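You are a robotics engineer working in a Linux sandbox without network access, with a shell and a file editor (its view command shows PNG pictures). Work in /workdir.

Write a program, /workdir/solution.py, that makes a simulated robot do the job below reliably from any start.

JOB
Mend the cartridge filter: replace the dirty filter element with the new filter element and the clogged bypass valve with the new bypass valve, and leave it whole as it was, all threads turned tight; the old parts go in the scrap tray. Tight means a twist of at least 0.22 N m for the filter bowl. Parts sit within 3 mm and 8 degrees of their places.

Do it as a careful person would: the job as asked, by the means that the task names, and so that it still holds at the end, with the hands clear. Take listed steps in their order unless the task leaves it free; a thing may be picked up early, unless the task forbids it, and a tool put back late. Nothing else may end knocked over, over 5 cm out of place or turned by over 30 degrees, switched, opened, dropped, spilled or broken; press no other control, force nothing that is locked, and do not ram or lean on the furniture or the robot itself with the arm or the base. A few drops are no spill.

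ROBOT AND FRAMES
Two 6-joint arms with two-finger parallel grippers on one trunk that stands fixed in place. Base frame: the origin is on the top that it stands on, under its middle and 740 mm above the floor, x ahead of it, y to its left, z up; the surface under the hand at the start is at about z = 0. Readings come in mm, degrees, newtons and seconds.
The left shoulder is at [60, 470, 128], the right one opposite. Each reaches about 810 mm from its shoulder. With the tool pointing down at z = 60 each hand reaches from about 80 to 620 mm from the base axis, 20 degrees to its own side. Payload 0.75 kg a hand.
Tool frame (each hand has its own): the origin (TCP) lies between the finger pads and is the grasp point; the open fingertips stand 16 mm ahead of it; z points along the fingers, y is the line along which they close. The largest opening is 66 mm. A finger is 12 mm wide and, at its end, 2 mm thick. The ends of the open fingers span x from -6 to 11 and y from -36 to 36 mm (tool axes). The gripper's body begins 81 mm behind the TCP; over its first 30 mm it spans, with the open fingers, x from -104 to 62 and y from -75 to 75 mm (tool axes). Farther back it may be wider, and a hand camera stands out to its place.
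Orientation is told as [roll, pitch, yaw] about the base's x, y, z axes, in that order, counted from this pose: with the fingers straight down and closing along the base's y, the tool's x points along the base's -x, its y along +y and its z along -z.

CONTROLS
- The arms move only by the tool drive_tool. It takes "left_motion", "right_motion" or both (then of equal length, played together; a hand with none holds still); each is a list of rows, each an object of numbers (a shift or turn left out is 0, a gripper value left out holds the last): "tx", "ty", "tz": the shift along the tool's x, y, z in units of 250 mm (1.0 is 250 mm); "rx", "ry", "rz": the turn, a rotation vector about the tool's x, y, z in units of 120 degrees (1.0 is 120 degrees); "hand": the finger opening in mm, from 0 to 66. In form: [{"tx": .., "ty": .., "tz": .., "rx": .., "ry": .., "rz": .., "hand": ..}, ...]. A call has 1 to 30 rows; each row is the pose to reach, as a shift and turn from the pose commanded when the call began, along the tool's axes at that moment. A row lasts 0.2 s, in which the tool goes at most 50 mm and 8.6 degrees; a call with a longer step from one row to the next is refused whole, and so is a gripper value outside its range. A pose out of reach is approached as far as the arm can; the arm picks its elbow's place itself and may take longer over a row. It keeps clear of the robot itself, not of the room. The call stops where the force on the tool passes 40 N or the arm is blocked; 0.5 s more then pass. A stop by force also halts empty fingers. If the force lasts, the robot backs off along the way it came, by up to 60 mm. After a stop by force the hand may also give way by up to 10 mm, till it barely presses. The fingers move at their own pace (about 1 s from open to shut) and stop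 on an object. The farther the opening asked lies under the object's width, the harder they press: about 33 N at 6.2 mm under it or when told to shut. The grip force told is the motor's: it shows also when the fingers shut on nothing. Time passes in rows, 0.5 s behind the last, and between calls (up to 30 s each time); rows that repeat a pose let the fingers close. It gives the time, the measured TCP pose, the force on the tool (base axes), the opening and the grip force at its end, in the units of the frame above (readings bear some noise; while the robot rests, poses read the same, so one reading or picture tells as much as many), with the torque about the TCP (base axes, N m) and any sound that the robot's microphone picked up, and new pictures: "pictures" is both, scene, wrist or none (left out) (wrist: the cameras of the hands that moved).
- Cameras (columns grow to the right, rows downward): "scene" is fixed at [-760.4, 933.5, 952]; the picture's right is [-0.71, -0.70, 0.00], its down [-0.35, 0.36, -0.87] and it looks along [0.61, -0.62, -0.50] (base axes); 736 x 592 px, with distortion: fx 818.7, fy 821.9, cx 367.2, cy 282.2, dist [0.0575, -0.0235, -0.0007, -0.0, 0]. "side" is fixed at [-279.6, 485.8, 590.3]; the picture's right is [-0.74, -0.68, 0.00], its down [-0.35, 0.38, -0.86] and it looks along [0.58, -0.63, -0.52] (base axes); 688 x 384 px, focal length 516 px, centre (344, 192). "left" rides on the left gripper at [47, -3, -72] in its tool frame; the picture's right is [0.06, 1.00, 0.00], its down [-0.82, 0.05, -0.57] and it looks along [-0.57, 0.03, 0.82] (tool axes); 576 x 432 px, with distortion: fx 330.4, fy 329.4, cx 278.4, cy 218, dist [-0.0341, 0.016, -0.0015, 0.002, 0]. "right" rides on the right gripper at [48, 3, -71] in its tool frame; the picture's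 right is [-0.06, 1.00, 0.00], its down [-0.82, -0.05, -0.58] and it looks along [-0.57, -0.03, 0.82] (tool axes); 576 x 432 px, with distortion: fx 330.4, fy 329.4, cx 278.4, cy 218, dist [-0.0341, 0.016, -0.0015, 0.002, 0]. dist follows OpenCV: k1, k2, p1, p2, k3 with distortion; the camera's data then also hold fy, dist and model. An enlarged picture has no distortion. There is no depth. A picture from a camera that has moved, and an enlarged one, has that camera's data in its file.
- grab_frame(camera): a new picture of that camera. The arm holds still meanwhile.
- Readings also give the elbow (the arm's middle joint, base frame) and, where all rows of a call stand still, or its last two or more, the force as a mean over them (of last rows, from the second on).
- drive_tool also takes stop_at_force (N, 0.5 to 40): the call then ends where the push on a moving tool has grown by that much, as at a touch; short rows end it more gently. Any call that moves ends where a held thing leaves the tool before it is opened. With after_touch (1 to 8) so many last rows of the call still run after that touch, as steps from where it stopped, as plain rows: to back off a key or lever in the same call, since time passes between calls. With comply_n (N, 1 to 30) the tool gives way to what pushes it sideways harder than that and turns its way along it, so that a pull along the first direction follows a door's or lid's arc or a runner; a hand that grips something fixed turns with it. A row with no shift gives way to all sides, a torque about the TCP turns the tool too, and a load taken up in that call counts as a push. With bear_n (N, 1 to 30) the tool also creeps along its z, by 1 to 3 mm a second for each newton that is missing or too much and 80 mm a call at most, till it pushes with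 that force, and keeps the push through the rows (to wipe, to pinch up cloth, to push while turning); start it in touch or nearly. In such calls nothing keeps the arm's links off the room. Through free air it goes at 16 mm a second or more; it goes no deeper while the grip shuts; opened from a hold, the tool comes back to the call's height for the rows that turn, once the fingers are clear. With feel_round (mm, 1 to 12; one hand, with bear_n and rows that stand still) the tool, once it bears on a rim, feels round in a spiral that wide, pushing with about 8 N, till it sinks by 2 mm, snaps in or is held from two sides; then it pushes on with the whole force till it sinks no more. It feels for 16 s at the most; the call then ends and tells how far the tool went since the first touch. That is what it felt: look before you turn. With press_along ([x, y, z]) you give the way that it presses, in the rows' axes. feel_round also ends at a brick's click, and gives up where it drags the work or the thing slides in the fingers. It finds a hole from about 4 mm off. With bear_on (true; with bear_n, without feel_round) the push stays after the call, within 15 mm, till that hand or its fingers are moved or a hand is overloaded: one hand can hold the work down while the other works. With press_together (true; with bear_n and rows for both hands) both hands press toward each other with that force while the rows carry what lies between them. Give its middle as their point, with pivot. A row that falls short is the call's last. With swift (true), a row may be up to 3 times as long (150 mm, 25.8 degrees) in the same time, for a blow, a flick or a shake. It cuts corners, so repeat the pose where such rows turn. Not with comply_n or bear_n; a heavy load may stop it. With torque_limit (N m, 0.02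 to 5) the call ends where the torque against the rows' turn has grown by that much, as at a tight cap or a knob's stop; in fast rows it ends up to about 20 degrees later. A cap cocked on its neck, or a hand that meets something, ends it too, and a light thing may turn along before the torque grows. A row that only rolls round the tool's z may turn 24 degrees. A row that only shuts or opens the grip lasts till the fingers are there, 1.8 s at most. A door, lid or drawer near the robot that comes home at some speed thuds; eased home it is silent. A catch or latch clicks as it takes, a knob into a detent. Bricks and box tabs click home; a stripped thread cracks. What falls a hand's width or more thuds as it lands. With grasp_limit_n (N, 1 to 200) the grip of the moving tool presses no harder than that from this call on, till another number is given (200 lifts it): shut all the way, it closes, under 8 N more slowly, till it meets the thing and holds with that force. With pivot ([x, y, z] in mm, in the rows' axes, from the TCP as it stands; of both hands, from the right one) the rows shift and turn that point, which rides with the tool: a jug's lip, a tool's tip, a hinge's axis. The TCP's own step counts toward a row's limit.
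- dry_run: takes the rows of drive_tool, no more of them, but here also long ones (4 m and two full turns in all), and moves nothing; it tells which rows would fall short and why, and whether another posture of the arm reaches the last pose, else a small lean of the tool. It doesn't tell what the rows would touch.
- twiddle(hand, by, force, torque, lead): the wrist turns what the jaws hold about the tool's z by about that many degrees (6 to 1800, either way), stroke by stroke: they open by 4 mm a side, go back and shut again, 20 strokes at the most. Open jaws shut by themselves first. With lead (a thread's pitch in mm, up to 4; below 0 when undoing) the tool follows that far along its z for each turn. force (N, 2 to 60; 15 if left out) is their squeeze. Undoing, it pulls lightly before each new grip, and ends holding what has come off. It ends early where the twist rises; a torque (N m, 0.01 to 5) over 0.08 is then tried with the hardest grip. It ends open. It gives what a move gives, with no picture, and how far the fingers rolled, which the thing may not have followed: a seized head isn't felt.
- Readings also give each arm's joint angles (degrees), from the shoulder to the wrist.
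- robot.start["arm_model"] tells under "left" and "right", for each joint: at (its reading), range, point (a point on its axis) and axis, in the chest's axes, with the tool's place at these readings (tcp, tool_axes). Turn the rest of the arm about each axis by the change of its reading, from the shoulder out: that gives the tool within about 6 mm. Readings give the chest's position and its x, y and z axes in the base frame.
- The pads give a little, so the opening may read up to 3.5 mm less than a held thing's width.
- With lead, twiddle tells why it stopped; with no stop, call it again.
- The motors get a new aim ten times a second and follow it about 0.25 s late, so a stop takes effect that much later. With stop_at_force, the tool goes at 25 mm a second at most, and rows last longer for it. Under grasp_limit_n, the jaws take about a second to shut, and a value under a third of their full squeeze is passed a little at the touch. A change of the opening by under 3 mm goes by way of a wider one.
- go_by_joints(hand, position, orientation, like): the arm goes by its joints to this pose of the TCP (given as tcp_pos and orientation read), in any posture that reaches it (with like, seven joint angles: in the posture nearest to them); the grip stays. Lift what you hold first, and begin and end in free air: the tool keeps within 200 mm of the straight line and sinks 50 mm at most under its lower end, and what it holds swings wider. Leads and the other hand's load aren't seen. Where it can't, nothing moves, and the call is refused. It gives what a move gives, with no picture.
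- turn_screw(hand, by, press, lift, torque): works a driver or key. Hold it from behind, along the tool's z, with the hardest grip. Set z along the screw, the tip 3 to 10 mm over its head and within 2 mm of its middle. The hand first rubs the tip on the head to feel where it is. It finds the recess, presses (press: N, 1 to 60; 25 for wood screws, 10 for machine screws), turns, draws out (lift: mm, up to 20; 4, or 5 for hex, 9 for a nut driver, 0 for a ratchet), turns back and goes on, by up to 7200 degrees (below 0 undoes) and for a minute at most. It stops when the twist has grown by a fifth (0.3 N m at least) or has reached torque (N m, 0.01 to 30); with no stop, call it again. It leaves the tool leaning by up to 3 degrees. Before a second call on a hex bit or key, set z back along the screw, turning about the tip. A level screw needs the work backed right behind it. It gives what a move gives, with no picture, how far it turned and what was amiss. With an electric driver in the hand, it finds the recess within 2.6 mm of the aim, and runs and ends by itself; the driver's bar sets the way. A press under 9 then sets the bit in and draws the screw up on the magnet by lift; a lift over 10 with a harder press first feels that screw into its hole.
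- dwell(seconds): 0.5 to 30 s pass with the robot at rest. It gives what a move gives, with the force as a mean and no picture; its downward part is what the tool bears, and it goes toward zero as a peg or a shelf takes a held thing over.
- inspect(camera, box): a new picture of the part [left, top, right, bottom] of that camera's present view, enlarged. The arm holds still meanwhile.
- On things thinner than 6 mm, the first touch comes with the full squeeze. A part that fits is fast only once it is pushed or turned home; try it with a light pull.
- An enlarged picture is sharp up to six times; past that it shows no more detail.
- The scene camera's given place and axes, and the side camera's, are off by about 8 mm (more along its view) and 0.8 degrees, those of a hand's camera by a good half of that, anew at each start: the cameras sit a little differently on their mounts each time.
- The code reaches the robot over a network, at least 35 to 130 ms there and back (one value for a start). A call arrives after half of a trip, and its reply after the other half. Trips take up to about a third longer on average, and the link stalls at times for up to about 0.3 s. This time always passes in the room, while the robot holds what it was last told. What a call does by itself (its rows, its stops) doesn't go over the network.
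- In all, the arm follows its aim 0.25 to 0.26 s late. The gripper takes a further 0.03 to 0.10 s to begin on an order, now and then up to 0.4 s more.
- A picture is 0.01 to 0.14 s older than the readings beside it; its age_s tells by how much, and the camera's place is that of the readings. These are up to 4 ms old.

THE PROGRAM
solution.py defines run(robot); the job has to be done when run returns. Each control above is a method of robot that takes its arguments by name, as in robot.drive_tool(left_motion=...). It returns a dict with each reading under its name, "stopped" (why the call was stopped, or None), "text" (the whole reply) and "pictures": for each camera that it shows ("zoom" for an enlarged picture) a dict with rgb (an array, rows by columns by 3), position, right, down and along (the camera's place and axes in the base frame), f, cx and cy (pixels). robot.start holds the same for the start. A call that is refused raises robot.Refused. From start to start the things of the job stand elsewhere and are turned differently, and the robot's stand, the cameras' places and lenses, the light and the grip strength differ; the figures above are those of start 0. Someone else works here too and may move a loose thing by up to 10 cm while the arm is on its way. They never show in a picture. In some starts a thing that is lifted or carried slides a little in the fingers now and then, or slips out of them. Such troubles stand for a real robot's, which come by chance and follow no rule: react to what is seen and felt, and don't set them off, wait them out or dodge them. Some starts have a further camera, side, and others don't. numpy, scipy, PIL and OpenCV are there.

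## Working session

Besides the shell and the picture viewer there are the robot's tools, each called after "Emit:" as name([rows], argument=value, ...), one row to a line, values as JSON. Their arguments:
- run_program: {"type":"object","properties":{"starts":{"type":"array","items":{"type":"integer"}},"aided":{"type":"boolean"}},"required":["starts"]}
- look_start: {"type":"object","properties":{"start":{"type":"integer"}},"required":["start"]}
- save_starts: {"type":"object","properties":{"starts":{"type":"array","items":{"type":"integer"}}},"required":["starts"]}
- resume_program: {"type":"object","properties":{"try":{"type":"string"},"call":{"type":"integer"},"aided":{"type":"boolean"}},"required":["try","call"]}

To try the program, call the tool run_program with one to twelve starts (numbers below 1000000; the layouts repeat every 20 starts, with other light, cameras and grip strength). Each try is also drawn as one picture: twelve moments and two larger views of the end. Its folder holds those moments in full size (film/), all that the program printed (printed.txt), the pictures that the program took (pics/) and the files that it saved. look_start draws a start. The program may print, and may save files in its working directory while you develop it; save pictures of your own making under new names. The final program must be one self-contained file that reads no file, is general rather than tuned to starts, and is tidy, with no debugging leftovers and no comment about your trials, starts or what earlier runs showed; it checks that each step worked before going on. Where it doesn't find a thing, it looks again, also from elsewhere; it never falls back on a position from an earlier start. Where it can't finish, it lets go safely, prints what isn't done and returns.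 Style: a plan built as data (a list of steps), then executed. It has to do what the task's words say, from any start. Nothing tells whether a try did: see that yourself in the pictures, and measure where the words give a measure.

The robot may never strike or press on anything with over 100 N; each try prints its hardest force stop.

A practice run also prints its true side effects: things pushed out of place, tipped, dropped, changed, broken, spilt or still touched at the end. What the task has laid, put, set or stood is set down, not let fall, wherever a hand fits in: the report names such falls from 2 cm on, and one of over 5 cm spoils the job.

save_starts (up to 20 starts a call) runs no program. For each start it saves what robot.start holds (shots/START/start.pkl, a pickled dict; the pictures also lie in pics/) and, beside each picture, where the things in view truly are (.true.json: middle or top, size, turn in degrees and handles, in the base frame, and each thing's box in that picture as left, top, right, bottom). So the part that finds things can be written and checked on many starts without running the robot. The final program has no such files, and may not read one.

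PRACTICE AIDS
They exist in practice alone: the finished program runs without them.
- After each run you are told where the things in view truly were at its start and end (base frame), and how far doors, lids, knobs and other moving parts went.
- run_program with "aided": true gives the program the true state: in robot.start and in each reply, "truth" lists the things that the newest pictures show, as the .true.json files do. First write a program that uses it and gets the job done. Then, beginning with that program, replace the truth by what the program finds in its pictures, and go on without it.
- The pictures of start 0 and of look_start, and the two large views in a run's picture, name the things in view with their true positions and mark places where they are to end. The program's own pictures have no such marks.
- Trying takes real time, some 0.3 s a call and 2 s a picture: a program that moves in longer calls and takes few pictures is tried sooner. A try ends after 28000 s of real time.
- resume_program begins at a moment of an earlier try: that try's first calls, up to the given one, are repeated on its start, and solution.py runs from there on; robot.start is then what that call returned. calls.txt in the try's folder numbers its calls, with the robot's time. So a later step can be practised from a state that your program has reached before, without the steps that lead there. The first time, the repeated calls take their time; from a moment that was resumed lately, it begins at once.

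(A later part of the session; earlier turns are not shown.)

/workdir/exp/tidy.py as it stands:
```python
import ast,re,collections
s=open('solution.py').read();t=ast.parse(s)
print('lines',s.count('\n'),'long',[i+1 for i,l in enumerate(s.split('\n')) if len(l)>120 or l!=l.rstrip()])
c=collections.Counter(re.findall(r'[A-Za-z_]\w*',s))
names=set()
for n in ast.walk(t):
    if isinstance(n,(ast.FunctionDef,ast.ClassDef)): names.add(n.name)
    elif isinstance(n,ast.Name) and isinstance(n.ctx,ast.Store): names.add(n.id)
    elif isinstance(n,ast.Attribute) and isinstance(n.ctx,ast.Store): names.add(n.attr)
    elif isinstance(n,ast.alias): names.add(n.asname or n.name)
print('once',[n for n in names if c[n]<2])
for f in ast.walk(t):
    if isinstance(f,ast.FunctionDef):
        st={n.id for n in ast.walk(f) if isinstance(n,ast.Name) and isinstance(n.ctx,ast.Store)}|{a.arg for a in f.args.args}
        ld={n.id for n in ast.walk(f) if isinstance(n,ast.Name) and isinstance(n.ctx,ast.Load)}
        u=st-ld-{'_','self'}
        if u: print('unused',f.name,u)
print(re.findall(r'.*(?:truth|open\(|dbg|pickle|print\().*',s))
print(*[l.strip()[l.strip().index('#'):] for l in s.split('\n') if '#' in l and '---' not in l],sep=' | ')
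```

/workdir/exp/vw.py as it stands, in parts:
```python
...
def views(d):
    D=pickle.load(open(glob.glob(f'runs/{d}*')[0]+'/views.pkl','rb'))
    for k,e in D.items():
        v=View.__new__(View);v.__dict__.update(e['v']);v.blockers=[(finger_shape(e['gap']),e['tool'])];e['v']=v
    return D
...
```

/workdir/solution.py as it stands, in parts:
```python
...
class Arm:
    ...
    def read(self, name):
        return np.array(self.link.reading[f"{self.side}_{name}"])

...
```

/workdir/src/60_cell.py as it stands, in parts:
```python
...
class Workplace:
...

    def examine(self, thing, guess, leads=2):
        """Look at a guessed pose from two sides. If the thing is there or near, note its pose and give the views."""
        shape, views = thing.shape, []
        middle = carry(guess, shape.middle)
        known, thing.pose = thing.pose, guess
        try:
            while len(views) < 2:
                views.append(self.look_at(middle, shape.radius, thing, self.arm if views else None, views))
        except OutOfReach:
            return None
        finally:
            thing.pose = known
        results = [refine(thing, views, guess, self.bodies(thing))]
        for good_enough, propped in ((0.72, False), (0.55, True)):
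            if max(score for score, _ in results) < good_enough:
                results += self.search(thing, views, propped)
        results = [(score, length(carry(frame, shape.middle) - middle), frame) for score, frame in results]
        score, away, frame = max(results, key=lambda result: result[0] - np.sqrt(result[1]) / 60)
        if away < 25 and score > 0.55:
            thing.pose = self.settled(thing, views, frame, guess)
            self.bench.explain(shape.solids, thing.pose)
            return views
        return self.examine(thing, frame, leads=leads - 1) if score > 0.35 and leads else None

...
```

View /workdir/runs/044_start5106/film.png

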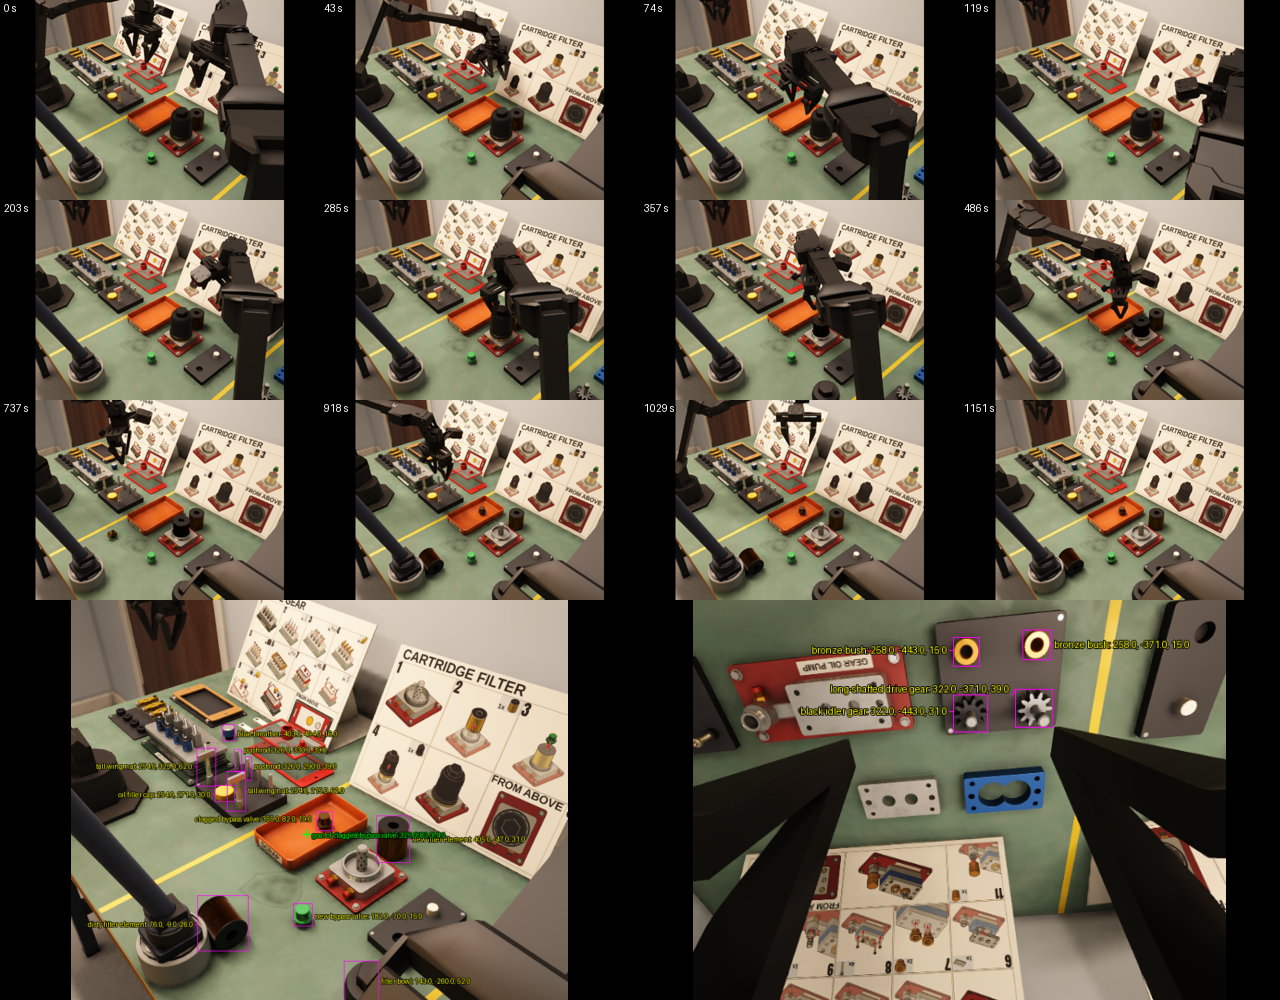

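```bash
cd /workdir; python3 - <<'E'
p='src/60_cell.py';s=open(p).read()
a='''    def examine(self, thing, guess, leads=2):
        """Look at a guessed pose from two sides. If the thing is there or near, note its pose and give the views."""
'''
b='''    def examine(self, thing, guess, leads=(0.35, 0.35, 0.7)):
        """Look at a guessed pose from two sides. If the thing is there or near, note its pose and give the views.

        Else go on to what looks like it elsewhere; `leads` holds the likeness that each further look needs.
        """
'''
assert a in s;s=s.replace(a,b)
a='return self.examine(thing, frame, leads=leads - 1) if score > 0.35 and leads else None'
assert a in s;s=s.replace(a,'return self.examine(thing, frame, leads[1:]) if leads and score > leads[0] else None')
open(p,'w').write(s)
E
cat src/*.py > solution.py; python3 exp/tidy.py; python3 -c "import solution; print(solution.run)"; cat src/30_vision.py
```

```text
lines 1787 long []
once []
unused placements {'thing', 'obstacles', 'work'}
unused holds {'work'}
['            print(f"Stopped: {trouble}. Not done: {\'; \'.join(words for words, *_ in PLAN[number:])}.")', '            print(f"Could not {words}: {trouble}.")']
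# Geometry. Lengths are in mm, angles in radians, poses are 4 x 4 matrices. | # Shapes | # the point between the pads that takes hold, in the tool frame | # degrees between the fingers and its axis | # of the pinch on its axis | # the fingertips lie on its ends instead of its sides | # N m; the job asks for 0.22 | # the shape, the colours that give it away, and its other colours | # Pictures, and fitting a shape's edges to them | # a neutral surface's tone, counted from the green bench's | # ranges of hue (degrees), of saturation, and of lightness against the bench | # the share of the edges that was found | # the same, by how clear and exact they are | # Things, and finding them in pictures | # The arms. All poses outside Linkage are in the filter's frame: its origin is | # on the bench under the filter's axis. | # The bench as a map of heights | # Getting about and looking | # the thing's pose in the tool frame | # the hand's pose at which the thing rests on its place; None once it is lifted clear | # it has to be set down and taken anew | # Where parts go | # heights above the place at which the part is lined up | # below this height the part can't fall off | # Handling the parts | # should it not go in, the pressing may have turned it | # The job
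<function run at 0x7fd157647a60>
# ---------------------------------------------------------------------------
# Pictures, and fitting a shape's edges to them
# ---------------------------------------------------------------------------

GREY = np.array([0.19, 0.13, 0])  # a neutral surface's tone, counted from the green bench's
COLOURS = {  # ranges of hue (degrees), of saturation, and of lightness against the bench
    "bench": ((190, 240), (0.13, 0.34), (-1.3, 0.3)),
    "green": ((190, 240), (0.34, 9), (-9, 9)),
    "yellow": ((245, 285), (0.3, 9), (-0.1, 9)),
    "amber": ((275, 302), (0.4, 9), (-9, -0.1)),
    "brown": ((275, 325), (0.2, 9), (-9, -0.3)),
    "tan": ((260, 335), (0.08, 0.35), (-9, 9)),
    "orange": ((302, 337), (0.3, 9), (-9, 9)),
    "overexposed orange": ((235, 305), (0.2, 9), (-0.4, 9)),
    "red": ((339, 360), (0.25, 9), (-9, 9)),
    "grey": ((0, 360), (0, 0.13), (-9, -0.1)),
    "pale": ((0, 360), (0, 0.13), (-0.1, 9)),
    "dark": ((0, 360), (0, 9), (-9, -1.1)),
    "black": ((0, 360), (0, 9), (-9, -1.6)),
}


class View:
    """A picture without distortion, its camera's pose, and what of the robot blocks it."""

    def __init__(self, picture):
        rgb = np.ascontiguousarray(picture["rgb"])
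        self.f = picture["f"]
        self.centre = cx, cy = np.array([picture["cx"], picture["cy"]]) - 0.5
        if "dist" in picture:
            lens, ideal = (np.array([[self.f, 0, cx], [0, fy, cy], [0, 0, 1]]) for fy in (picture["fy"], self.f))
            rgb = cv2.undistort(rgb, lens, np.array(picture["dist"], float), None, ideal)
        self.rgb = rgb
        self.size = np.array(rgb.shape[1::-1])
        axes = np.c_[picture["right"], picture["down"], picture["along"]]
        self.pose = self.told = pose(Rotation.from_matrix(axes).as_matrix(), picture["position"])
        self.blockers, self.bench_tone = [], None

    @property
    def eye(self):
        return self.pose[:3, 3]

    def project(self, points):
        local = carry(inverse(self.pose), points)
        return self.centre + self.f * local[..., :2] / np.maximum(local[..., 2:], 1)

    def holds(self, pixels, border=5):
        return np.all((pixels > border) & (pixels < self.size - 1 - border), axis=-1)

    def sees(self, points, others=(), margin=1.5):
        return self.holds(self.project(points)) & ~hidden(points, self.eye, [*self.blockers, *others], margin)

    def edges_of(self, solids, frame, others=(), gap_px=2.5):
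        """Points on the shape's visible edges, in its own frame, and the edges' normals in the picture."""
        points, along = edge_samples(solids, carry(inverse(frame), self.eye), gap_px / self.f)
        keep = self.sees(carry(frame, points), others)
        points, along = points[keep], along[keep]
        run = self.project(carry(frame, points + 0.1 * along)) - self.project(carry(frame, points))
        return points, unit(run)[:, ::-1] * (1, -1)

    def nearest_edges(self, pixels, normals, reach):
        """Where the picture has an edge along each normal, and how clear it is (0 to 1)."""
        steps = np.arange(-reach - 3, reach + 3.01, 0.5)
        line = pixels[:, None] + steps[:, None] * normals[:, None]
        beside = (normals[:, ::-1] * (1, -1))[:, None]
        image = self.rgb.astype(np.float32)
        profile = sum(sample(image, line + k * beside) for k in (-1, 0, 1)) / 3
        slope = np.linalg.norm(gaussian_filter1d(profile, 1.2, axis=1, order=1), axis=2)
        strength = np.minimum(8 * slope / (gaussian_filter1d(profile.max(2), 4, axis=1) + 25), 1)
        strength *= (slope > np.roll(slope, 1, 1)) & (slope >= np.roll(slope, -1, 1)) & (abs(steps) <= reach)
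        row = np.arange(len(pixels))
        best = np.clip((strength * np.exp(-(steps / reach) ** 2)).argmax(1), 1, len(steps) - 2)
        before, peak, after = (slope[row, best + k] for k in (-1, 0, 1))
        away = steps[best] + 0.25 * np.clip((after - before) / np.maximum(2 * peak - before - after, 1e-6), -1, 1)
        return pixels + away[:, None] * normals, np.clip((strength[row, best] - 0.15) / 0.85, 0, 1)

    @cached_property
    def edge_maps(self):
        """How much each pixel is an edge, for each of eight directions of the normal."""
        image = np.log(blur(self.rgb, 1.0) + 20)
        dx, dy = cv2.Sobel(image, -1, 1, 0), cv2.Sobel(image, -1, 0, 1)
        maps = [np.linalg.norm(dx * float(np.cos(a)) + dy * float(np.sin(a)), axis=2) for a in np.arange(8) * np.pi / 8]
        maps = np.array([blur((maps[k] - maps[k - 4]) / (maps[k] + maps[k - 4] + 0.5), 2.0) for k in range(8)])
        maps[:, :4] = maps[:, -4:] = maps[:, :, :4] = maps[:, :, -4:] = 0
        return maps.astype(np.float16)

    @cached_property
    def tones(self):
        """Each pixel's logarithms of red over green, blue over green, and green."""
        red, green, blue = cv2.split(np.log(blur(self.rgb, 1.0) + 6))
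        return np.dstack([red - green, blue - green, green])

    def commonest_tone(self):
        """The tone of the largest plain, greenish surface in view."""
        tones = self.tones[::3, ::3].reshape(-1, 3)
        tones = tones[(tones[:, 2] > 4) & (tones[:, 2] < 5.4) & (tones[:, 0] + tones[:, 1] < -0.17)]
        if len(tones) < 500:
            return None
        alike = np.linalg.norm(tones[:, :2] - tones[::len(tones) // 100, None, :2], axis=2) < 0.06
        return np.median(tones[alike[alike.sum(1).argmax()]], 0)

    def shows(self, *colours):
        """Which pixels have one of the named colours."""
        red, blue, light = cv2.split(self.tones - np.float32(self.bench_tone + GREY))
        measures = np.dstack([*cv2.cartToPolar(red, blue, angleInDegrees=True)[::-1], light])
        ranges = [np.transpose(COLOURS[colour]).astype(float) for colour in colours]
        return np.any([cv2.inRange(measures, tuple(low), tuple(high)) for low, high in ranges], 0)

    def pixels_of(self, points):
        """Rows and columns of the pixels that show the points."""
        pixels = self.project(points).round().astype(int).clip(0, self.size - 1)
        return pixels[..., 1], pixels[..., 0]

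    def cover(self, bodies, margin_px):
        """Which pixels the bodies cover, with a margin."""
        image = np.zeros(self.rgb.shape[:2], np.uint8)
        for solids, frame in bodies:
            for solid in solids:
                corners = self.project(carry(frame, solid.corners)).round().astype(np.int32)
                cv2.fillConvexPoly(image, cv2.convexHull(corners), 1)
        return cv2.dilate(image, disc(margin_px)) > 0

    def support(self, solids, frame, trials, others=(), mask=None):
        """How well the picture's edges, and a mask of the shape's colours, bear out poses near `frame`."""
        points, normals = self.edges_of(solids, frame, others, gap_px=5)
        if len(points) < 6:
            return np.zeros(len(trials))
        points, normals = points[::len(points) // 80 + 1], normals[::len(points) // 80 + 1]

        def pixels(local):
            return self.pixels_of(local @ trials[:, :3, :3].transpose(0, 2, 1) + trials[:, None, :3, 3])
        direction = np.round(np.arctan2(normals[:, 1], normals[:, 0]) * 8 / np.pi).astype(int) % 8
        result = self.edge_maps[(direction, *pixels(points))].mean(-1, dtype=float)
        if mask is not None:
            result += 0.3 * mask[pixels(points + 3 * unit(points.mean(0) - points))].mean(-1)
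        return result


def disc(radius):
    return cv2.getStructuringElement(cv2.MORPH_ELLIPSE, (2 * round(radius) + 1,) * 2)


def blur(image, sigma):
    return cv2.GaussianBlur(image.astype(np.float32), (0, 0), sigma)


def sample(image, pixels):
    pixels = pixels.astype(np.float32)
    return cv2.remap(image, pixels[..., 0], pixels[..., 1], cv2.INTER_LINEAR, borderMode=cv2.BORDER_REPLICATE)


def spread(mm, degrees):
    """The covariance of a pose with these standard deviations."""
    return np.diag(np.r_[np.broadcast_to(mm, 3), np.broadcast_to(degrees, 3) * DEG] ** 2)


@dataclass
class Fit:
    """A fitted pose. The edges' misfit at pose @ nudge(x) is gain @ x + misfit."""
    pose: np.ndarray
    matched: float = 0.0  # the share of the edges that was found
    sharpness: float = 0.0  # the same, by how clear and exact they are
    count: int = 0
    gain: np.ndarray = None
    misfit: np.ndarray = None


def fit_edges(views, solids, expected, covariance, others=(), reaches=(6, 4, 3, 2, 2), start=None):
    """Refine a shape's pose until its edges lie on those of the pictures."""
    result = Fit(expected if start is None else start)
    stiffness = np.linalg.inv(covariance)
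    for reach in reaches:
        frame, found = result.pose, []
        for view in views:
            points, normals = view.edges_of(solids, frame, others)
            if len(points):
                pixels, clarity = view.nearest_edges(view.project(carry(frame, points)), normals, reach)
                tolerance = np.maximum(1, 0.7 * view.f / np.linalg.norm(carry(frame, points) - view.eye, axis=1))
                found.append((clarity, tolerance, *slopes(
                    lambda x: ((view.project(carry(frame @ nudge(x), points)) - pixels) * normals).sum(1),
                    np.zeros(6))))
        if sum(len(f[0]) for f in found) < 12:
            return Fit(frame)
        clarity, tolerance, misfit, gain = map(np.concatenate, zip(*found))
        step = np.zeros(6)
        for _ in range(5):
            weight = np.sqrt(clarity) / (1 + (4 * (misfit + gain @ step) / reach) ** 2) / max(1, reach / 3)
            rows = gain * weight[:, None]
            step = -np.linalg.solve(rows.T @ rows + stiffness,
                                    rows.T @ (weight * misfit) + stiffness @ offset(expected, frame))
        misfit = misfit + gain @ step
        summary = np.linalg.qr(np.c_[rows, weight * misfit], mode="r")[:6]
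        matched = float(np.mean((abs(misfit) < tolerance) & (clarity > 0.05)))
        sharpness = float(np.mean(clarity ** 0.3 * np.exp(-0.5 * misfit ** 2)))
        result = Fit(frame @ nudge(step), matched, sharpness, len(misfit), summary[:, :6], summary[:, 6])
    return result


def best_trial(view, solids, frame, trials, others=()):
    """Of many poses near `frame`, the one whose edges the picture supports best."""
    return trials[view.support(solids, frame, trials, others).argmax()]


def hunt(view, solids, frame, others=()):
    """A shape's pose in a picture whose camera may be off by several centimetres and degrees."""
    pans = turned_about(view.eye, lattice((15, 0.75), (15, 0.75), (12, 2)) * DEG @ view.pose[:3, :3].T)
    leans = turned_about(15 * Z, lattice((10, 2), (10, 2), (3, 3)) * DEG)
    wobbles = np.vstack([shift(depth * unit(carry(inverse(frame), view.eye))) @ leans for depth in (-20, 0, 20)])
    best = Fit(frame)
    for step in sorted(lattice(*[(35, 35)] * 3), key=length):
        start = shift(step) @ frame
        start = best_trial(view, solids, start, pans @ start, others)
        start = best_trial(view, solids, start, start @ wobbles, others)
        fit = fit_edges([view], solids, start, spread(30, 8), others, (8, 6, 4, 3, 2, 2))
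        if fit.matched > best.matched and fit.count > 110:
            best = fit
        if best.matched > 0.8:
            break
    return best.pose
```

Emit:
run_program(starts=[81000,81001,81002,81003,81004,81005,81007,81011,81015,81016])

```text
start 81000: the program ran to its end; ended at 977 s after 440 calls; force stops 0; side effects: none; picture: runs/045_start81000/film.png
truly, at the start (base frame, mm): new filter element middle [409.0, 33.0, 31.0], turned 11.0 degrees; new bypass valve middle [205.0, -206.0, 15.0], turned 15.0 degrees; filter bowl middle [315.0, 38.0, 78.0], turned -90.0 degrees; scrap tray top [325.0, 182.0, 4.0], turned -90.0 degrees; scrap tray middle [325.0, 182.0, 15.0], turned -90.0 degrees; tall wing nut middle [254.0, 315.0, 62.0], turned -90.0 degrees; long-shafted drive gear middle [322.0, -271.0, 39.0], turned -90.0 degrees; pushrod middle [326.0, 310.0, 39.0], turned -90.0 degrees; bronze bush middle [258.0, -271.0, 15.0], turned -90.0 degrees; pushrod middle [326.0, 350.0, 39.0], turned -90.0 degrees; black idler gear middle [322.0, -343.0, 31.0], turned -90.0 degrees; gear housing middle [440.0, -302.0, 9.0], turned -90.0 degrees; oil filler cap middle [254.0, 371.0, 30.0], turned -90.0 degrees; pushrod middle [326.0, 390.0, 39.0], turned -90.0 degrees; bronze bush middle [258.0, -343.0, 15.0], turned -90.0 degrees; tall wing nut middle [254.0, 425.0, 62.0], turned -90.0 degrees
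truly, at the end (base frame, mm): new filter element middle [315.0, 38.0, 57.0], turned -3.0 degrees; new bypass valve middle [316.0, 38.0, 92.0], turned 87.0 degrees; filter bowl middle [315.0, 38.0, 78.0], turned 64.0 degrees; dirty filter element middle [289.0, 181.0, 35.0], turned -115.0 degrees; clogged bypass valve middle [376.0, 195.0, 19.0], turned -46.0 degrees; scrap tray top [325.0, 182.0, 4.0], turned -90.0 degrees; tall wing nut middle [254.0, 425.0, 62.0], turned -90.0 degrees; tall wing nut middle [254.0, 315.0, 62.0], turned -90.0 degrees; pushrod middle [326.0, 430.0, 39.0], turned -90.0 degrees; pushrod middle [326.0, 390.0, 39.0], turned -90.0 degrees; oil filler cap middle [254.0, 371.0, 30.0], turned -90.0 degrees; pushrod middle [326.0, 350.0, 39.0], turned -90.0 degrees; black idler gear middle [322.0, -343.0, 31.0], turned -90.0 degrees; bronze bush middle [258.0, -343.0, 15.0], turned -90.0 degrees; long-shafted drive gear middle [322.0, -271.0, 39.0], turned -90.0 degrees; clear rocker cover middle [450.0, 417.0, 43.0], turned -90.0 degrees

start 81001: the program ran to its end; ended at 861 s after 394 calls; force stops 0; side effects: none; picture: runs/045_start81001/film.png
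truly, at the start (base frame, mm): new filter element middle [373.0, 94.0, 31.0], turned -133.0 degrees; new bypass valve middle [162.0, 92.0, 15.0], turned 138.0 degrees; filter bowl middle [265.0, 138.0, 78.0], turned -90.0 degrees; scrap tray top [275.0, 282.0, 4.0], turned -90.0 degrees; tall wing nut middle [204.0, 415.0, 62.0], turned -90.0 degrees; pushrod middle [276.0, 450.0, 39.0], turned -90.0 degrees; pushrod middle [276.0, 490.0, 39.0], turned -90.0 degrees; pushrod middle [276.0, 410.0, 39.0], turned -90.0 degrees; tall wing nut middle [204.0, 525.0, 62.0], turned -90.0 degrees; pushrod middle [276.0, 530.0, 39.0], turned -90.0 degrees; clear rocker cover middle [400.0, 517.0, 43.0], turned -90.0 degrees; oil filler cap middle [204.0, 471.0, 30.0], turned -90.0 degrees; cover screw middle [270.0, -560.0, 24.0], turned -90.0 degrees; knurled relief cap middle [390.0, -457.0, 19.0], turned -90.0 degrees; cover screw middle [270.0, -598.0, 24.0], turned -90.0 degrees; cover screw middle [270.0, -636.0, 24.0], turned -90.0 degrees
truly, at the end (base frame, mm): new filter element middle [265.0, 137.0, 57.0], turned -140.0 degrees; new bypass valve middle [265.0, 137.0, 92.0], turned 105.0 degrees; filter bowl middle [265.0, 137.0, 78.0], turned 42.0 degrees; dirty filter element middle [236.0, 281.0, 35.0], turned -89.0 degrees; clogged bypass valve middle [325.0, 294.0, 19.0], turned -35.0 degrees; scrap tray top [275.0, 282.0, 4.0], turned -90.0 degrees; tall wing nut middle [204.0, 415.0, 62.0], turned -90.0 degrees; tall wing nut middle [204.0, 525.0, 62.0], turned -90.0 degrees; pushrod middle [276.0, 450.0, 39.0], turned -90.0 degrees; pushrod middle [276.0, 410.0, 39.0], turned -90.0 degrees; pushrod middle [276.0, 490.0, 39.0], turned -90.0 degrees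; pushrod middle [276.0, 530.0, 39.0], turned -90.0 degrees; oil filler cap middle [204.0, 471.0, 30.0], turned -90.0 degrees; cover screw middle [270.0, -560.0, 24.0], turned -90.0 degrees; dowel pin middle [210.0, -560.0, 25.0], turned -90.0 degrees; clear rocker cover middle [400.0, 517.0, 43.0], turned -90.0 degrees

start 81002: the program ran to its end; ended at 1010 s after 448 calls; force stops 0; side effects: none; picture: runs/045_start81002/film.png
truly, at the start (base frame, mm): new filter element middle [404.0, -71.0, 31.0], turned 166.0 degrees; new bypass valve middle [162.0, -249.0, 15.0], turned -158.0 degrees; filter bowl middle [315.0, -62.0, 78.0], turned -90.0 degrees; scrap tray top [325.0, 82.0, 4.0], turned -90.0 degrees; tall wing nut middle [254.0, 325.0, 62.0], turned -90.0 degrees; long-shafted drive gear middle [322.0, -371.0, 39.0], turned -90.0 degrees; blue breather middle [403.0, 494.0, 16.0], turned -90.0 degrees; pushrod middle [326.0, 330.0, 39.0], turned -90.0 degrees; bronze bush middle [258.0, -371.0, 15.0], turned -90.0 degrees; pushrod middle [326.0, 290.0, 39.0], turned -90.0 degrees; black idler gear middle [322.0, -443.0, 31.0], turned -90.0 degrees; pushrod guide middle [455.0, 494.0, 5.0], turned -90.0 degrees; bronze bush middle [258.0, -443.0, 15.0], turned -90.0 degrees; oil filler cap middle [254.0, 271.0, 30.0], turned -90.0 degrees; clear rocker cover middle [450.0, 317.0, 43.0], turned -90.0 degrees; gear housing middle [440.0, -402.0, 9.0], turned -90.0 degrees
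truly, at the end (base frame, mm): new filter element middle [315.0, -62.0, 57.0], turned -136.0 degrees; new bypass valve middle [314.0, -62.0, 92.0], turned 167.0 degrees; filter bowl middle [315.0, -63.0, 78.0], turned 31.0 degrees; dirty filter element middle [289.0, 79.0, 35.0], turned -102.0 degrees; clogged bypass valve middle [374.0, 95.0, 19.0], turned -59.0 degrees; scrap tray top [325.0, 82.0, 4.0], turned -90.0 degrees; tall wing nut middle [254.0, 325.0, 62.0], turned -90.0 degrees; black idler gear middle [322.0, -443.0, 31.0], turned -90.0 degrees; bronze bush middle [258.0, -443.0, 15.0], turned -90.0 degrees; pushrod middle [326.0, 330.0, 39.0], turned -90.0 degrees; long-shafted drive gear middle [322.0, -371.0, 39.0], turned -90.0 degrees; bronze bush middle [258.0, -371.0, 15.0], turned -90.0 degrees; pushrod middle [326.0, 290.0, 39.0], turned -90.0 degrees; oil filler cap middle [254.0, 271.0, 30.0], turned -90.0 degrees; tall wing nut middle [254.0, 215.0, 62.0], turned -90.0 degrees; pushrod middle [326.0, 250.0, 39.0], turned -90.0 degrees

start 81003: the program ran to its end; ended at 948 s after 435 calls; force stops 0; side effects: none; picture: runs/045_start81003/film.png
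truly, at the start (base frame, mm): new filter element middle [235.0, -144.0, 31.0], turned -97.0 degrees; new bypass valve middle [343.0, -141.0, 15.0], turned 53.0 degrees; filter bowl middle [315.0, 88.0, 78.0], turned -90.0 degrees; scrap tray top [325.0, 233.0, 4.0], turned -90.0 degrees; tall wing nut middle [254.0, 366.0, 62.0], turned -90.0 degrees; scrap tray middle [325.0, 233.0, 15.0], turned -90.0 degrees; pushrod middle [326.0, 361.0, 39.0], turned -90.0 degrees; long-shafted drive gear middle [322.0, -221.0, 39.0], turned -90.0 degrees; bronze bush middle [258.0, -221.0, 15.0], turned -90.0 degrees; pushrod middle [326.0, 401.0, 39.0], turned -90.0 degrees; oil filler cap middle [254.0, 421.0, 30.0], turned -90.0 degrees; pushrod middle [326.0, 441.0, 39.0], turned -90.0 degrees; black idler gear middle [322.0, -293.0, 31.0], turned -90.0 degrees; tall wing nut middle [254.0, 476.0, 62.0], turned -90.0 degrees; bronze bush middle [258.0, -293.0, 15.0], turned -90.0 degrees; cartridge filter leaflet middle [594.0, 116.0, 133.0], turned -80.0 degrees
truly, at the end (base frame, mm): new filter element middle [315.0, 88.0, 57.0], turned 12.0 degrees; new bypass valve middle [315.0, 87.0, 92.0], turned 147.0 degrees; filter bowl middle [315.0, 88.0, 78.0], turned 57.0 degrees; dirty filter element middle [287.0, 229.0, 35.0], turned -76.0 degrees; clogged bypass valve middle [373.0, 243.0, 19.0], turned -33.0 degrees; scrap tray top [325.0, 233.0, 4.0], turned -90.0 degrees; tall wing nut middle [254.0, 476.0, 62.0], turned -90.0 degrees; tall wing nut middle [254.0, 366.0, 62.0], turned -90.0 degrees; oil filler cap middle [254.0, 421.0, 30.0], turned -90.0 degrees; pushrod middle [326.0, 441.0, 39.0], turned -90.0 degrees; pushrod middle [326.0, 481.0, 39.0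], turned -90.0 degrees; pushrod middle [326.0, 401.0, 39.0], turned -90.0 degrees; pushrod middle [326.0, 361.0, 39.0], turned -90.0 degrees; black idler gear middle [322.0, -293.0, 31.0], turned -90.0 degrees; bronze bush middle [258.0, -293.0, 15.0], turned -90.0 degrees; dowel pin middle [260.0, -610.0, 25.0], turned -90.0 degrees

start 81004: the program ran to its end; ended at 1096 s after 484 calls; force stops 0; side effects: none; picture: runs/045_start81004/film.png
truly, at the start (base frame, mm): new filter element middle [390.0, -40.0, 26.0], turned 110.0 degrees; new bypass valve middle [356.0, -138.0, 15.0], turned -166.0 degrees; filter bowl middle [265.0, 38.0, 78.0], turned -90.0 degrees; scrap tray top [275.0, 182.0, 4.0], turned -90.0 degrees; scrap tray middle [275.0, 182.0, 15.0], turned -90.0 degrees; long-shafted drive gear middle [272.0, -271.0, 39.0], turned -90.0 degrees; tall wing nut middle [204.0, 315.0, 62.0], turned -90.0 degrees; pushrod middle [276.0, 310.0, 39.0], turned -90.0 degrees; pushrod middle [276.0, 350.0, 39.0], turned -90.0 degrees; bronze bush middle [208.0, -271.0, 15.0], turned -90.0 degrees; cartridge filter leaflet middle [537.0, 4.0, 133.0], turned -99.0 degrees; gear housing middle [390.0, -302.0, 9.0], turned -90.0 degrees; black idler gear middle [272.0, -343.0, 31.0], turned -90.0 degrees; pushrod middle [276.0, 390.0, 39.0], turned -90.0 degrees; oil filler cap middle [204.0, 371.0, 30.0], turned -90.0 degrees; bronze bush middle [208.0, -343.0, 15.0], turned -90.0 degrees
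truly, at the end (base frame, mm): new filter element middle [265.0, 38.0, 57.0], turned 164.0 degrees; new bypass valve middle [265.0, 38.0, 92.0], turned -135.0 degrees; filter bowl middle [265.0, 38.0, 78.0], turned 51.0 degrees; dirty filter element middle [238.0, 178.0, 35.0], turned -86.0 degrees; clogged bypass valve middle [324.0, 193.0, 19.0], turned -145.0 degrees; scrap tray top [275.0, 182.0, 4.0], turned -90.0 degrees; tall wing nut middle [204.0, 425.0, 62.0], turned -90.0 degrees; pushrod middle [276.0, 430.0, 39.0], turned -90.0 degrees; pushrod middle [276.0, 390.0, 39.0], turned -90.0 degrees; tall wing nut middle [204.0, 315.0, 62.0], turned -90.0 degrees; pushrod middle [276.0, 350.0, 39.0], turned -90.0 degrees; oil filler cap middle [204.0, 371.0, 30.0], turned -90.0 degrees; black idler gear middle [272.0, -343.0, 31.0], turned -90.0 degrees; pushrod middle [276.0, 310.0, 39.0], turned -90.0 degrees; clear rocker cover middle [400.0, 417.0, 43.0], turned -90.0 degrees; bronze bush middle [208.0, -343.0, 15.0], turned -90.0 degrees

start 81005: the program ran to its end; ended at 977 s after 458 calls; force stops 0; side effects: none; picture: runs/045_start81005/film.png
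truly, at the start (base frame, mm): new filter element middle [387.0, -286.0, 26.0], turned 22.0 degrees; new bypass valve middle [208.0, -75.0, 15.0], turned -32.0 degrees; filter bowl middle [315.0, -62.0, 78.0], turned -90.0 degrees; scrap tray top [325.0, 82.0, 4.0], turned -90.0 degrees; tall wing nut middle [254.0, 215.0, 62.0], turned -90.0 degrees; scrap tray middle [325.0, 82.0, 15.0], turned -90.0 degrees; long-shafted drive gear middle [322.0, -371.0, 39.0], turned -90.0 degrees; pushrod middle [326.0, 210.0, 39.0], turned -90.0 degrees; bronze bush middle [258.0, -371.0, 15.0], turned -90.0 degrees; pushrod middle [326.0, 250.0, 39.0], turned -90.0 degrees; black idler gear middle [322.0, -443.0, 31.0], turned -90.0 degrees; gear housing middle [440.0, -402.0, 9.0], turned -90.0 degrees; bronze bush middle [258.0, -443.0, 15.0], turned -90.0 degrees; oil filler cap middle [254.0, 271.0, 30.0], turned -90.0 degrees; pushrod middle [326.0, 290.0, 39.0], turned -90.0 degrees; tall wing nut middle [254.0, 325.0, 62.0], turned -90.0 degrees
truly, at the end (base frame, mm): new filter element middle [315.0, -62.0, 57.0], turned -135.0 degrees; new bypass valve middle [315.0, -62.0, 92.0], turned -9.0 degrees; filter bowl middle [315.0, -62.0, 78.0], turned 94.0 degrees; dirty filter element middle [288.0, 81.0, 35.0], turned -93.0 degrees; clogged bypass valve middle [374.0, 92.0, 19.0], turned -79.0 degrees; scrap tray top [325.0, 82.0, 4.0], turned -90.0 degrees; tall wing nut middle [254.0, 325.0, 62.0], turned -90.0 degrees; black idler gear middle [322.0, -443.0, 31.0], turned -90.0 degrees; bronze bush middle [258.0, -443.0, 15.0], turned -90.0 degrees; long-shafted drive gear middle [322.0, -371.0, 39.0], turned -90.0 degrees; pushrod middle [326.0, 330.0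, 39.0], turned -90.0 degrees; bronze bush middle [258.0, -371.0, 15.0], turned -90.0 degrees; pushrod middle [326.0, 290.0, 39.0], turned -90.0 degrees; blue breather middle [403.0, 494.0, 16.0], turned -90.0 degrees; oil filler cap middle [254.0, 271.0, 30.0], turned -90.0 degrees; tall wing nut middle [254.0, 215.0, 62.0], turned -90.0 degrees

start 81007: the program ran to its end; ended at 923 s after 408 calls; force stops 0; side effects: none; picture: runs/045_start81007/film.png
truly, at the start (base frame, mm): new filter element middle [253.0, -192.0, 31.0], turned -157.0 degrees; new bypass valve middle [209.0, 13.0, 15.0], turned -53.0 degrees; filter bowl middle [315.0, 38.0, 78.0], turned -90.0 degrees; scrap tray top [325.0, 183.0, 4.0], turned -90.0 degrees; tall wing nut middle [254.0, 316.0, 62.0], turned -90.0 degrees; scrap tray middle [325.0, 183.0, 15.0], turned -90.0 degrees; pushrod middle [326.0, 311.0, 39.0], turned -90.0 degrees; pushrod middle [326.0, 351.0, 39.0], turned -90.0 degrees; long-shafted drive gear middle [322.0, -271.0, 39.0], turned -90.0 degrees; bronze bush middle [258.0, -271.0, 15.0], turned -90.0 degrees; oil filler cap middle [254.0, 371.0, 30.0], turned -90.0 degrees; pushrod middle [326.0, 391.0, 39.0], turned -90.0 degrees; cartridge filter leaflet middle [585.0, 63.0, 133.0], turned -87.0 degrees; pushrod middle [326.0, 431.0, 39.0], turned -90.0 degrees; black idler gear middle [322.0, -343.0, 31.0], turned -90.0 degrees; bronze bush middle [258.0, -343.0, 15.0], turned -90.0 degrees
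truly, at the end (base frame, mm): new filter element middle [315.0, 38.0, 57.0], turned -41.0 degrees; new bypass valve middle [315.0, 38.0, 92.0], turned -96.0 degrees; filter bowl middle [315.0, 38.0, 78.0], turned 46.0 degrees; dirty filter element middle [289.0, 181.0, 35.0], turned -106.0 degrees; clogged bypass valve middle [375.0, 193.0, 19.0], turned -125.0 degrees; scrap tray top [325.0, 183.0, 4.0], turned -90.0 degrees; tall wing nut middle [254.0, 316.0, 62.0], turned -90.0 degrees; oil filler cap middle [254.0, 371.0, 30.0], turned -90.0 degrees; bronze bush middle [258.0, -343.0, 15.0], turned -90.0 degrees; black idler gear middle [322.0, -343.0, 31.0], turned -90.0 degrees; pushrod middle [326.0, 311.0, 39.0], turned -90.0 degrees; clear rocker cover middle [450.0, 418.0, 43.0], turned -90.0 degrees; long-shafted drive gear middle [322.0, -271.0, 39.0], turned -90.0 degrees; bronze bush middle [258.0, -271.0, 15.0], turned -90.0 degrees; dowel pin middle [260.0, -660.0, 25.0], turned -90.0 degrees; pump cover middle [440.0, -447.0, 6.0], turned -90.0 degrees

start 81011: the program ran to its end; ended at 1256 s after 520 calls; force stops 0; side effects: none; picture: runs/045_start81011/film.png
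truly, at the start (base frame, mm): new filter element middle [402.0, -122.0, 34.0], turned -98.0 degrees; new bypass valve middle [306.0, -125.0, 15.0], turned 138.0 degrees; filter bowl middle [315.0, -62.0, 78.0], turned -90.0 degrees; scrap tray top [325.0, 83.0, 4.0], turned -90.0 degrees; tall wing nut middle [254.0, 216.0, 62.0], turned -90.0 degrees; scrap tray middle [325.0, 83.0, 15.0], turned -90.0 degrees; pushrod middle [326.0, 211.0, 39.0], turned -90.0 degrees; pushrod middle [326.0, 251.0, 39.0], turned -90.0 degrees; long-shafted drive gear middle [322.0, -371.0, 39.0], turned -90.0 degrees; oil filler cap middle [254.0, 271.0, 30.0], turned -90.0 degrees; bronze bush middle [258.0, -371.0, 15.0], turned -90.0 degrees; pushrod middle [326.0, 291.0, 39.0], turned -90.0 degrees; tall wing nut middle [254.0, 326.0, 62.0], turned -90.0 degrees; pushrod middle [326.0, 331.0, 39.0], turned -90.0 degrees; black idler gear middle [322.0, -443.0, 31.0], turned -90.0 degrees; bronze bush middle [258.0, -443.0, 15.0], turned -90.0 degrees
truly, at the end (base frame, mm): new filter element middle [315.0, -62.0, 57.0], turned -135.0 degrees; new bypass valve middle [315.0, -62.0, 92.0], turned -41.0 degrees; filter bowl middle [315.0, -62.0, 78.0], turned 57.0 degrees; dirty filter element middle [288.0, 80.0, 35.0], turned -98.0 degrees; clogged bypass valve middle [377.0, 90.0, 19.0], turned -84.0 degrees; scrap tray top [325.0, 83.0, 4.0], turned -90.0 degrees; tall wing nut middle [254.0, 326.0, 62.0], turned -90.0 degrees; black idler gear middle [322.0, -443.0, 31.0], turned -90.0 degrees; bronze bush middle [258.0, -443.0, 15.0], turned -90.0 degrees; long-shafted drive gear middle [322.0, -371.0, 39.0], turned -90.0 degrees; pushrod middle [326.0, 331.0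, 39.0], turned -90.0 degrees; bronze bush middle [258.0, -371.0, 15.0], turned -90.0 degrees; pushrod middle [326.0, 291.0, 39.0], turned -90.0 degrees; blue breather middle [403.0, 495.0, 16.0], turned -90.0 degrees; oil filler cap middle [254.0, 271.0, 30.0], turned -90.0 degrees; tall wing nut middle [254.0, 216.0, 62.0], turned -90.0 degrees

start 81015: the program ran to its end; ended at 1063 s after 466 calls; force stops 0; side effects: none; picture: runs/045_start81015/film.png
truly, at the start (base frame, mm): new filter element middle [347.0, -197.0, 26.0], turned -179.0 degrees; new bypass valve middle [435.0, -12.0, 15.0], turned -121.0 degrees; filter bowl middle [315.0, 38.0, 78.0], turned -90.0 degrees; scrap tray top [325.0, 183.0, 4.0], turned -90.0 degrees; scrap tray middle [325.0, 183.0, 15.0], turned -90.0 degrees; tall wing nut middle [254.0, 316.0, 62.0], turned -90.0 degrees; long-shafted drive gear middle [322.0, -271.0, 39.0], turned -90.0 degrees; pushrod middle [326.0, 311.0, 39.0], turned -90.0 degrees; bronze bush middle [258.0, -271.0, 15.0], turned -90.0 degrees; pushrod middle [326.0, 351.0, 39.0], turned -90.0 degrees; black idler gear middle [322.0, -343.0, 31.0], turned -90.0 degrees; gear housing middle [440.0, -302.0, 9.0], turned -90.0 degrees; cartridge filter leaflet middle [593.0, -4.0, 133.0], turned -88.0 degrees; bronze bush middle [258.0, -343.0, 15.0], turned -90.0 degrees; oil filler cap middle [254.0, 371.0, 30.0], turned -90.0 degrees; pushrod middle [326.0, 391.0, 39.0], turned -90.0 degrees
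truly, at the end (base frame, mm): new filter element middle [315.0, 38.0, 57.0], turned 169.0 degrees; new bypass valve middle [315.0, 38.0, 92.0], turned -83.0 degrees; filter bowl middle [315.0, 38.0, 78.0], turned 44.0 degrees; dirty filter element middle [289.0, 181.0, 35.0], turned -85.0 degrees; clogged bypass valve middle [376.0, 193.0, 19.0], turned -60.0 degrees; scrap tray top [325.0, 183.0, 4.0], turned -90.0 degrees; tall wing nut middle [254.0, 426.0, 62.0], turned -90.0 degrees; tall wing nut middle [254.0, 316.0, 62.0], turned -90.0 degrees; pushrod middle [326.0, 431.0, 39.0], turned -90.0 degrees; pushrod middle [326.0, 391.0, 39.0], turned -90.0 degrees; oil filler cap middle [254.0, 371.0, 30.0], turned -90.0 degrees; pushrod middle [326.0, 351.0, 39.0], turned -90.0 degrees; pushrod middle [326.0, 311.0, 39.0], turned -90.0 degrees; black idler gear middle [322.0, -343.0, 31.0], turned -90.0 degrees; bronze bush middle [258.0, -343.0, 15.0], turned -90.0 degrees; clear rocker cover middle [450.0, 418.0, 43.0], turned -90.0 degrees

start 81016: the program ran to its end; ended at 917 s after 422 calls; force stops 0; side effects: none; picture: runs/045_start81016/film.png
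truly, at the start (base frame, mm): new filter element middle [383.0, -235.0, 31.0], turned 36.0 degrees; new bypass valve middle [408.0, -85.0, 15.0], turned 60.0 degrees; filter bowl middle [315.0, -12.0, 78.0], turned -90.0 degrees; scrap tray top [325.0, 132.0, 4.0], turned -90.0 degrees; scrap tray middle [325.0, 132.0, 15.0], turned -90.0 degrees; tall wing nut middle [254.0, 265.0, 62.0], turned -90.0 degrees; long-shafted drive gear middle [322.0, -321.0, 39.0], turned -90.0 degrees; pushrod middle [326.0, 260.0, 39.0], turned -90.0 degrees; bronze bush middle [258.0, -321.0, 15.0], turned -90.0 degrees; cartridge filter leaflet middle [567.0, 21.0, 133.0], turned -90.0 degrees; pushrod middle [326.0, 300.0, 39.0], turned -90.0 degrees; black idler gear middle [322.0, -393.0, 31.0], turned -90.0 degrees; gear housing middle [440.0, -352.0, 9.0], turned -90.0 degrees; oil filler cap middle [254.0, 321.0, 30.0], turned -90.0 degrees; bronze bush middle [258.0, -393.0, 15.0], turned -90.0 degrees; pushrod middle [326.0, 340.0, 39.0], turned -90.0 degrees
truly, at the end (base frame, mm): new filter element middle [315.0, -12.0, 57.0], turned 96.0 degrees; new bypass valve middle [315.0, -12.0, 92.0], turned 75.0 degrees; filter bowl middle [315.0, -13.0, 78.0], turned 7.0 degrees; dirty filter element middle [290.0, 132.0, 35.0], turned -20.0 degrees; clogged bypass valve middle [376.0, 142.0, 19.0], turned -171.0 degrees; scrap tray top [325.0, 132.0, 4.0], turned -90.0 degrees; tall wing nut middle [254.0, 375.0, 62.0], turned -90.0 degrees; pushrod middle [326.0, 380.0, 39.0], turned -90.0 degrees; black idler gear middle [322.0, -393.0, 31.0], turned -90.0 degrees; bronze bush middle [258.0, -393.0, 15.0], turned -90.0 degrees; pushrod middle [326.0, 340.0,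 39.0], turned -90.0 degrees; tall wing nut middle [254.0, 265.0, 62.0], turned -90.0 degrees; oil filler cap middle [254.0, 321.0, 30.0], turned -90.0 degrees; long-shafted drive gear middle [322.0, -321.0, 39.0], turned -90.0 degrees; pushrod middle [326.0, 300.0, 39.0], turned -90.0 degrees; bronze bush middle [258.0, -321.0, 15.0], turned -90.0 degrees
```

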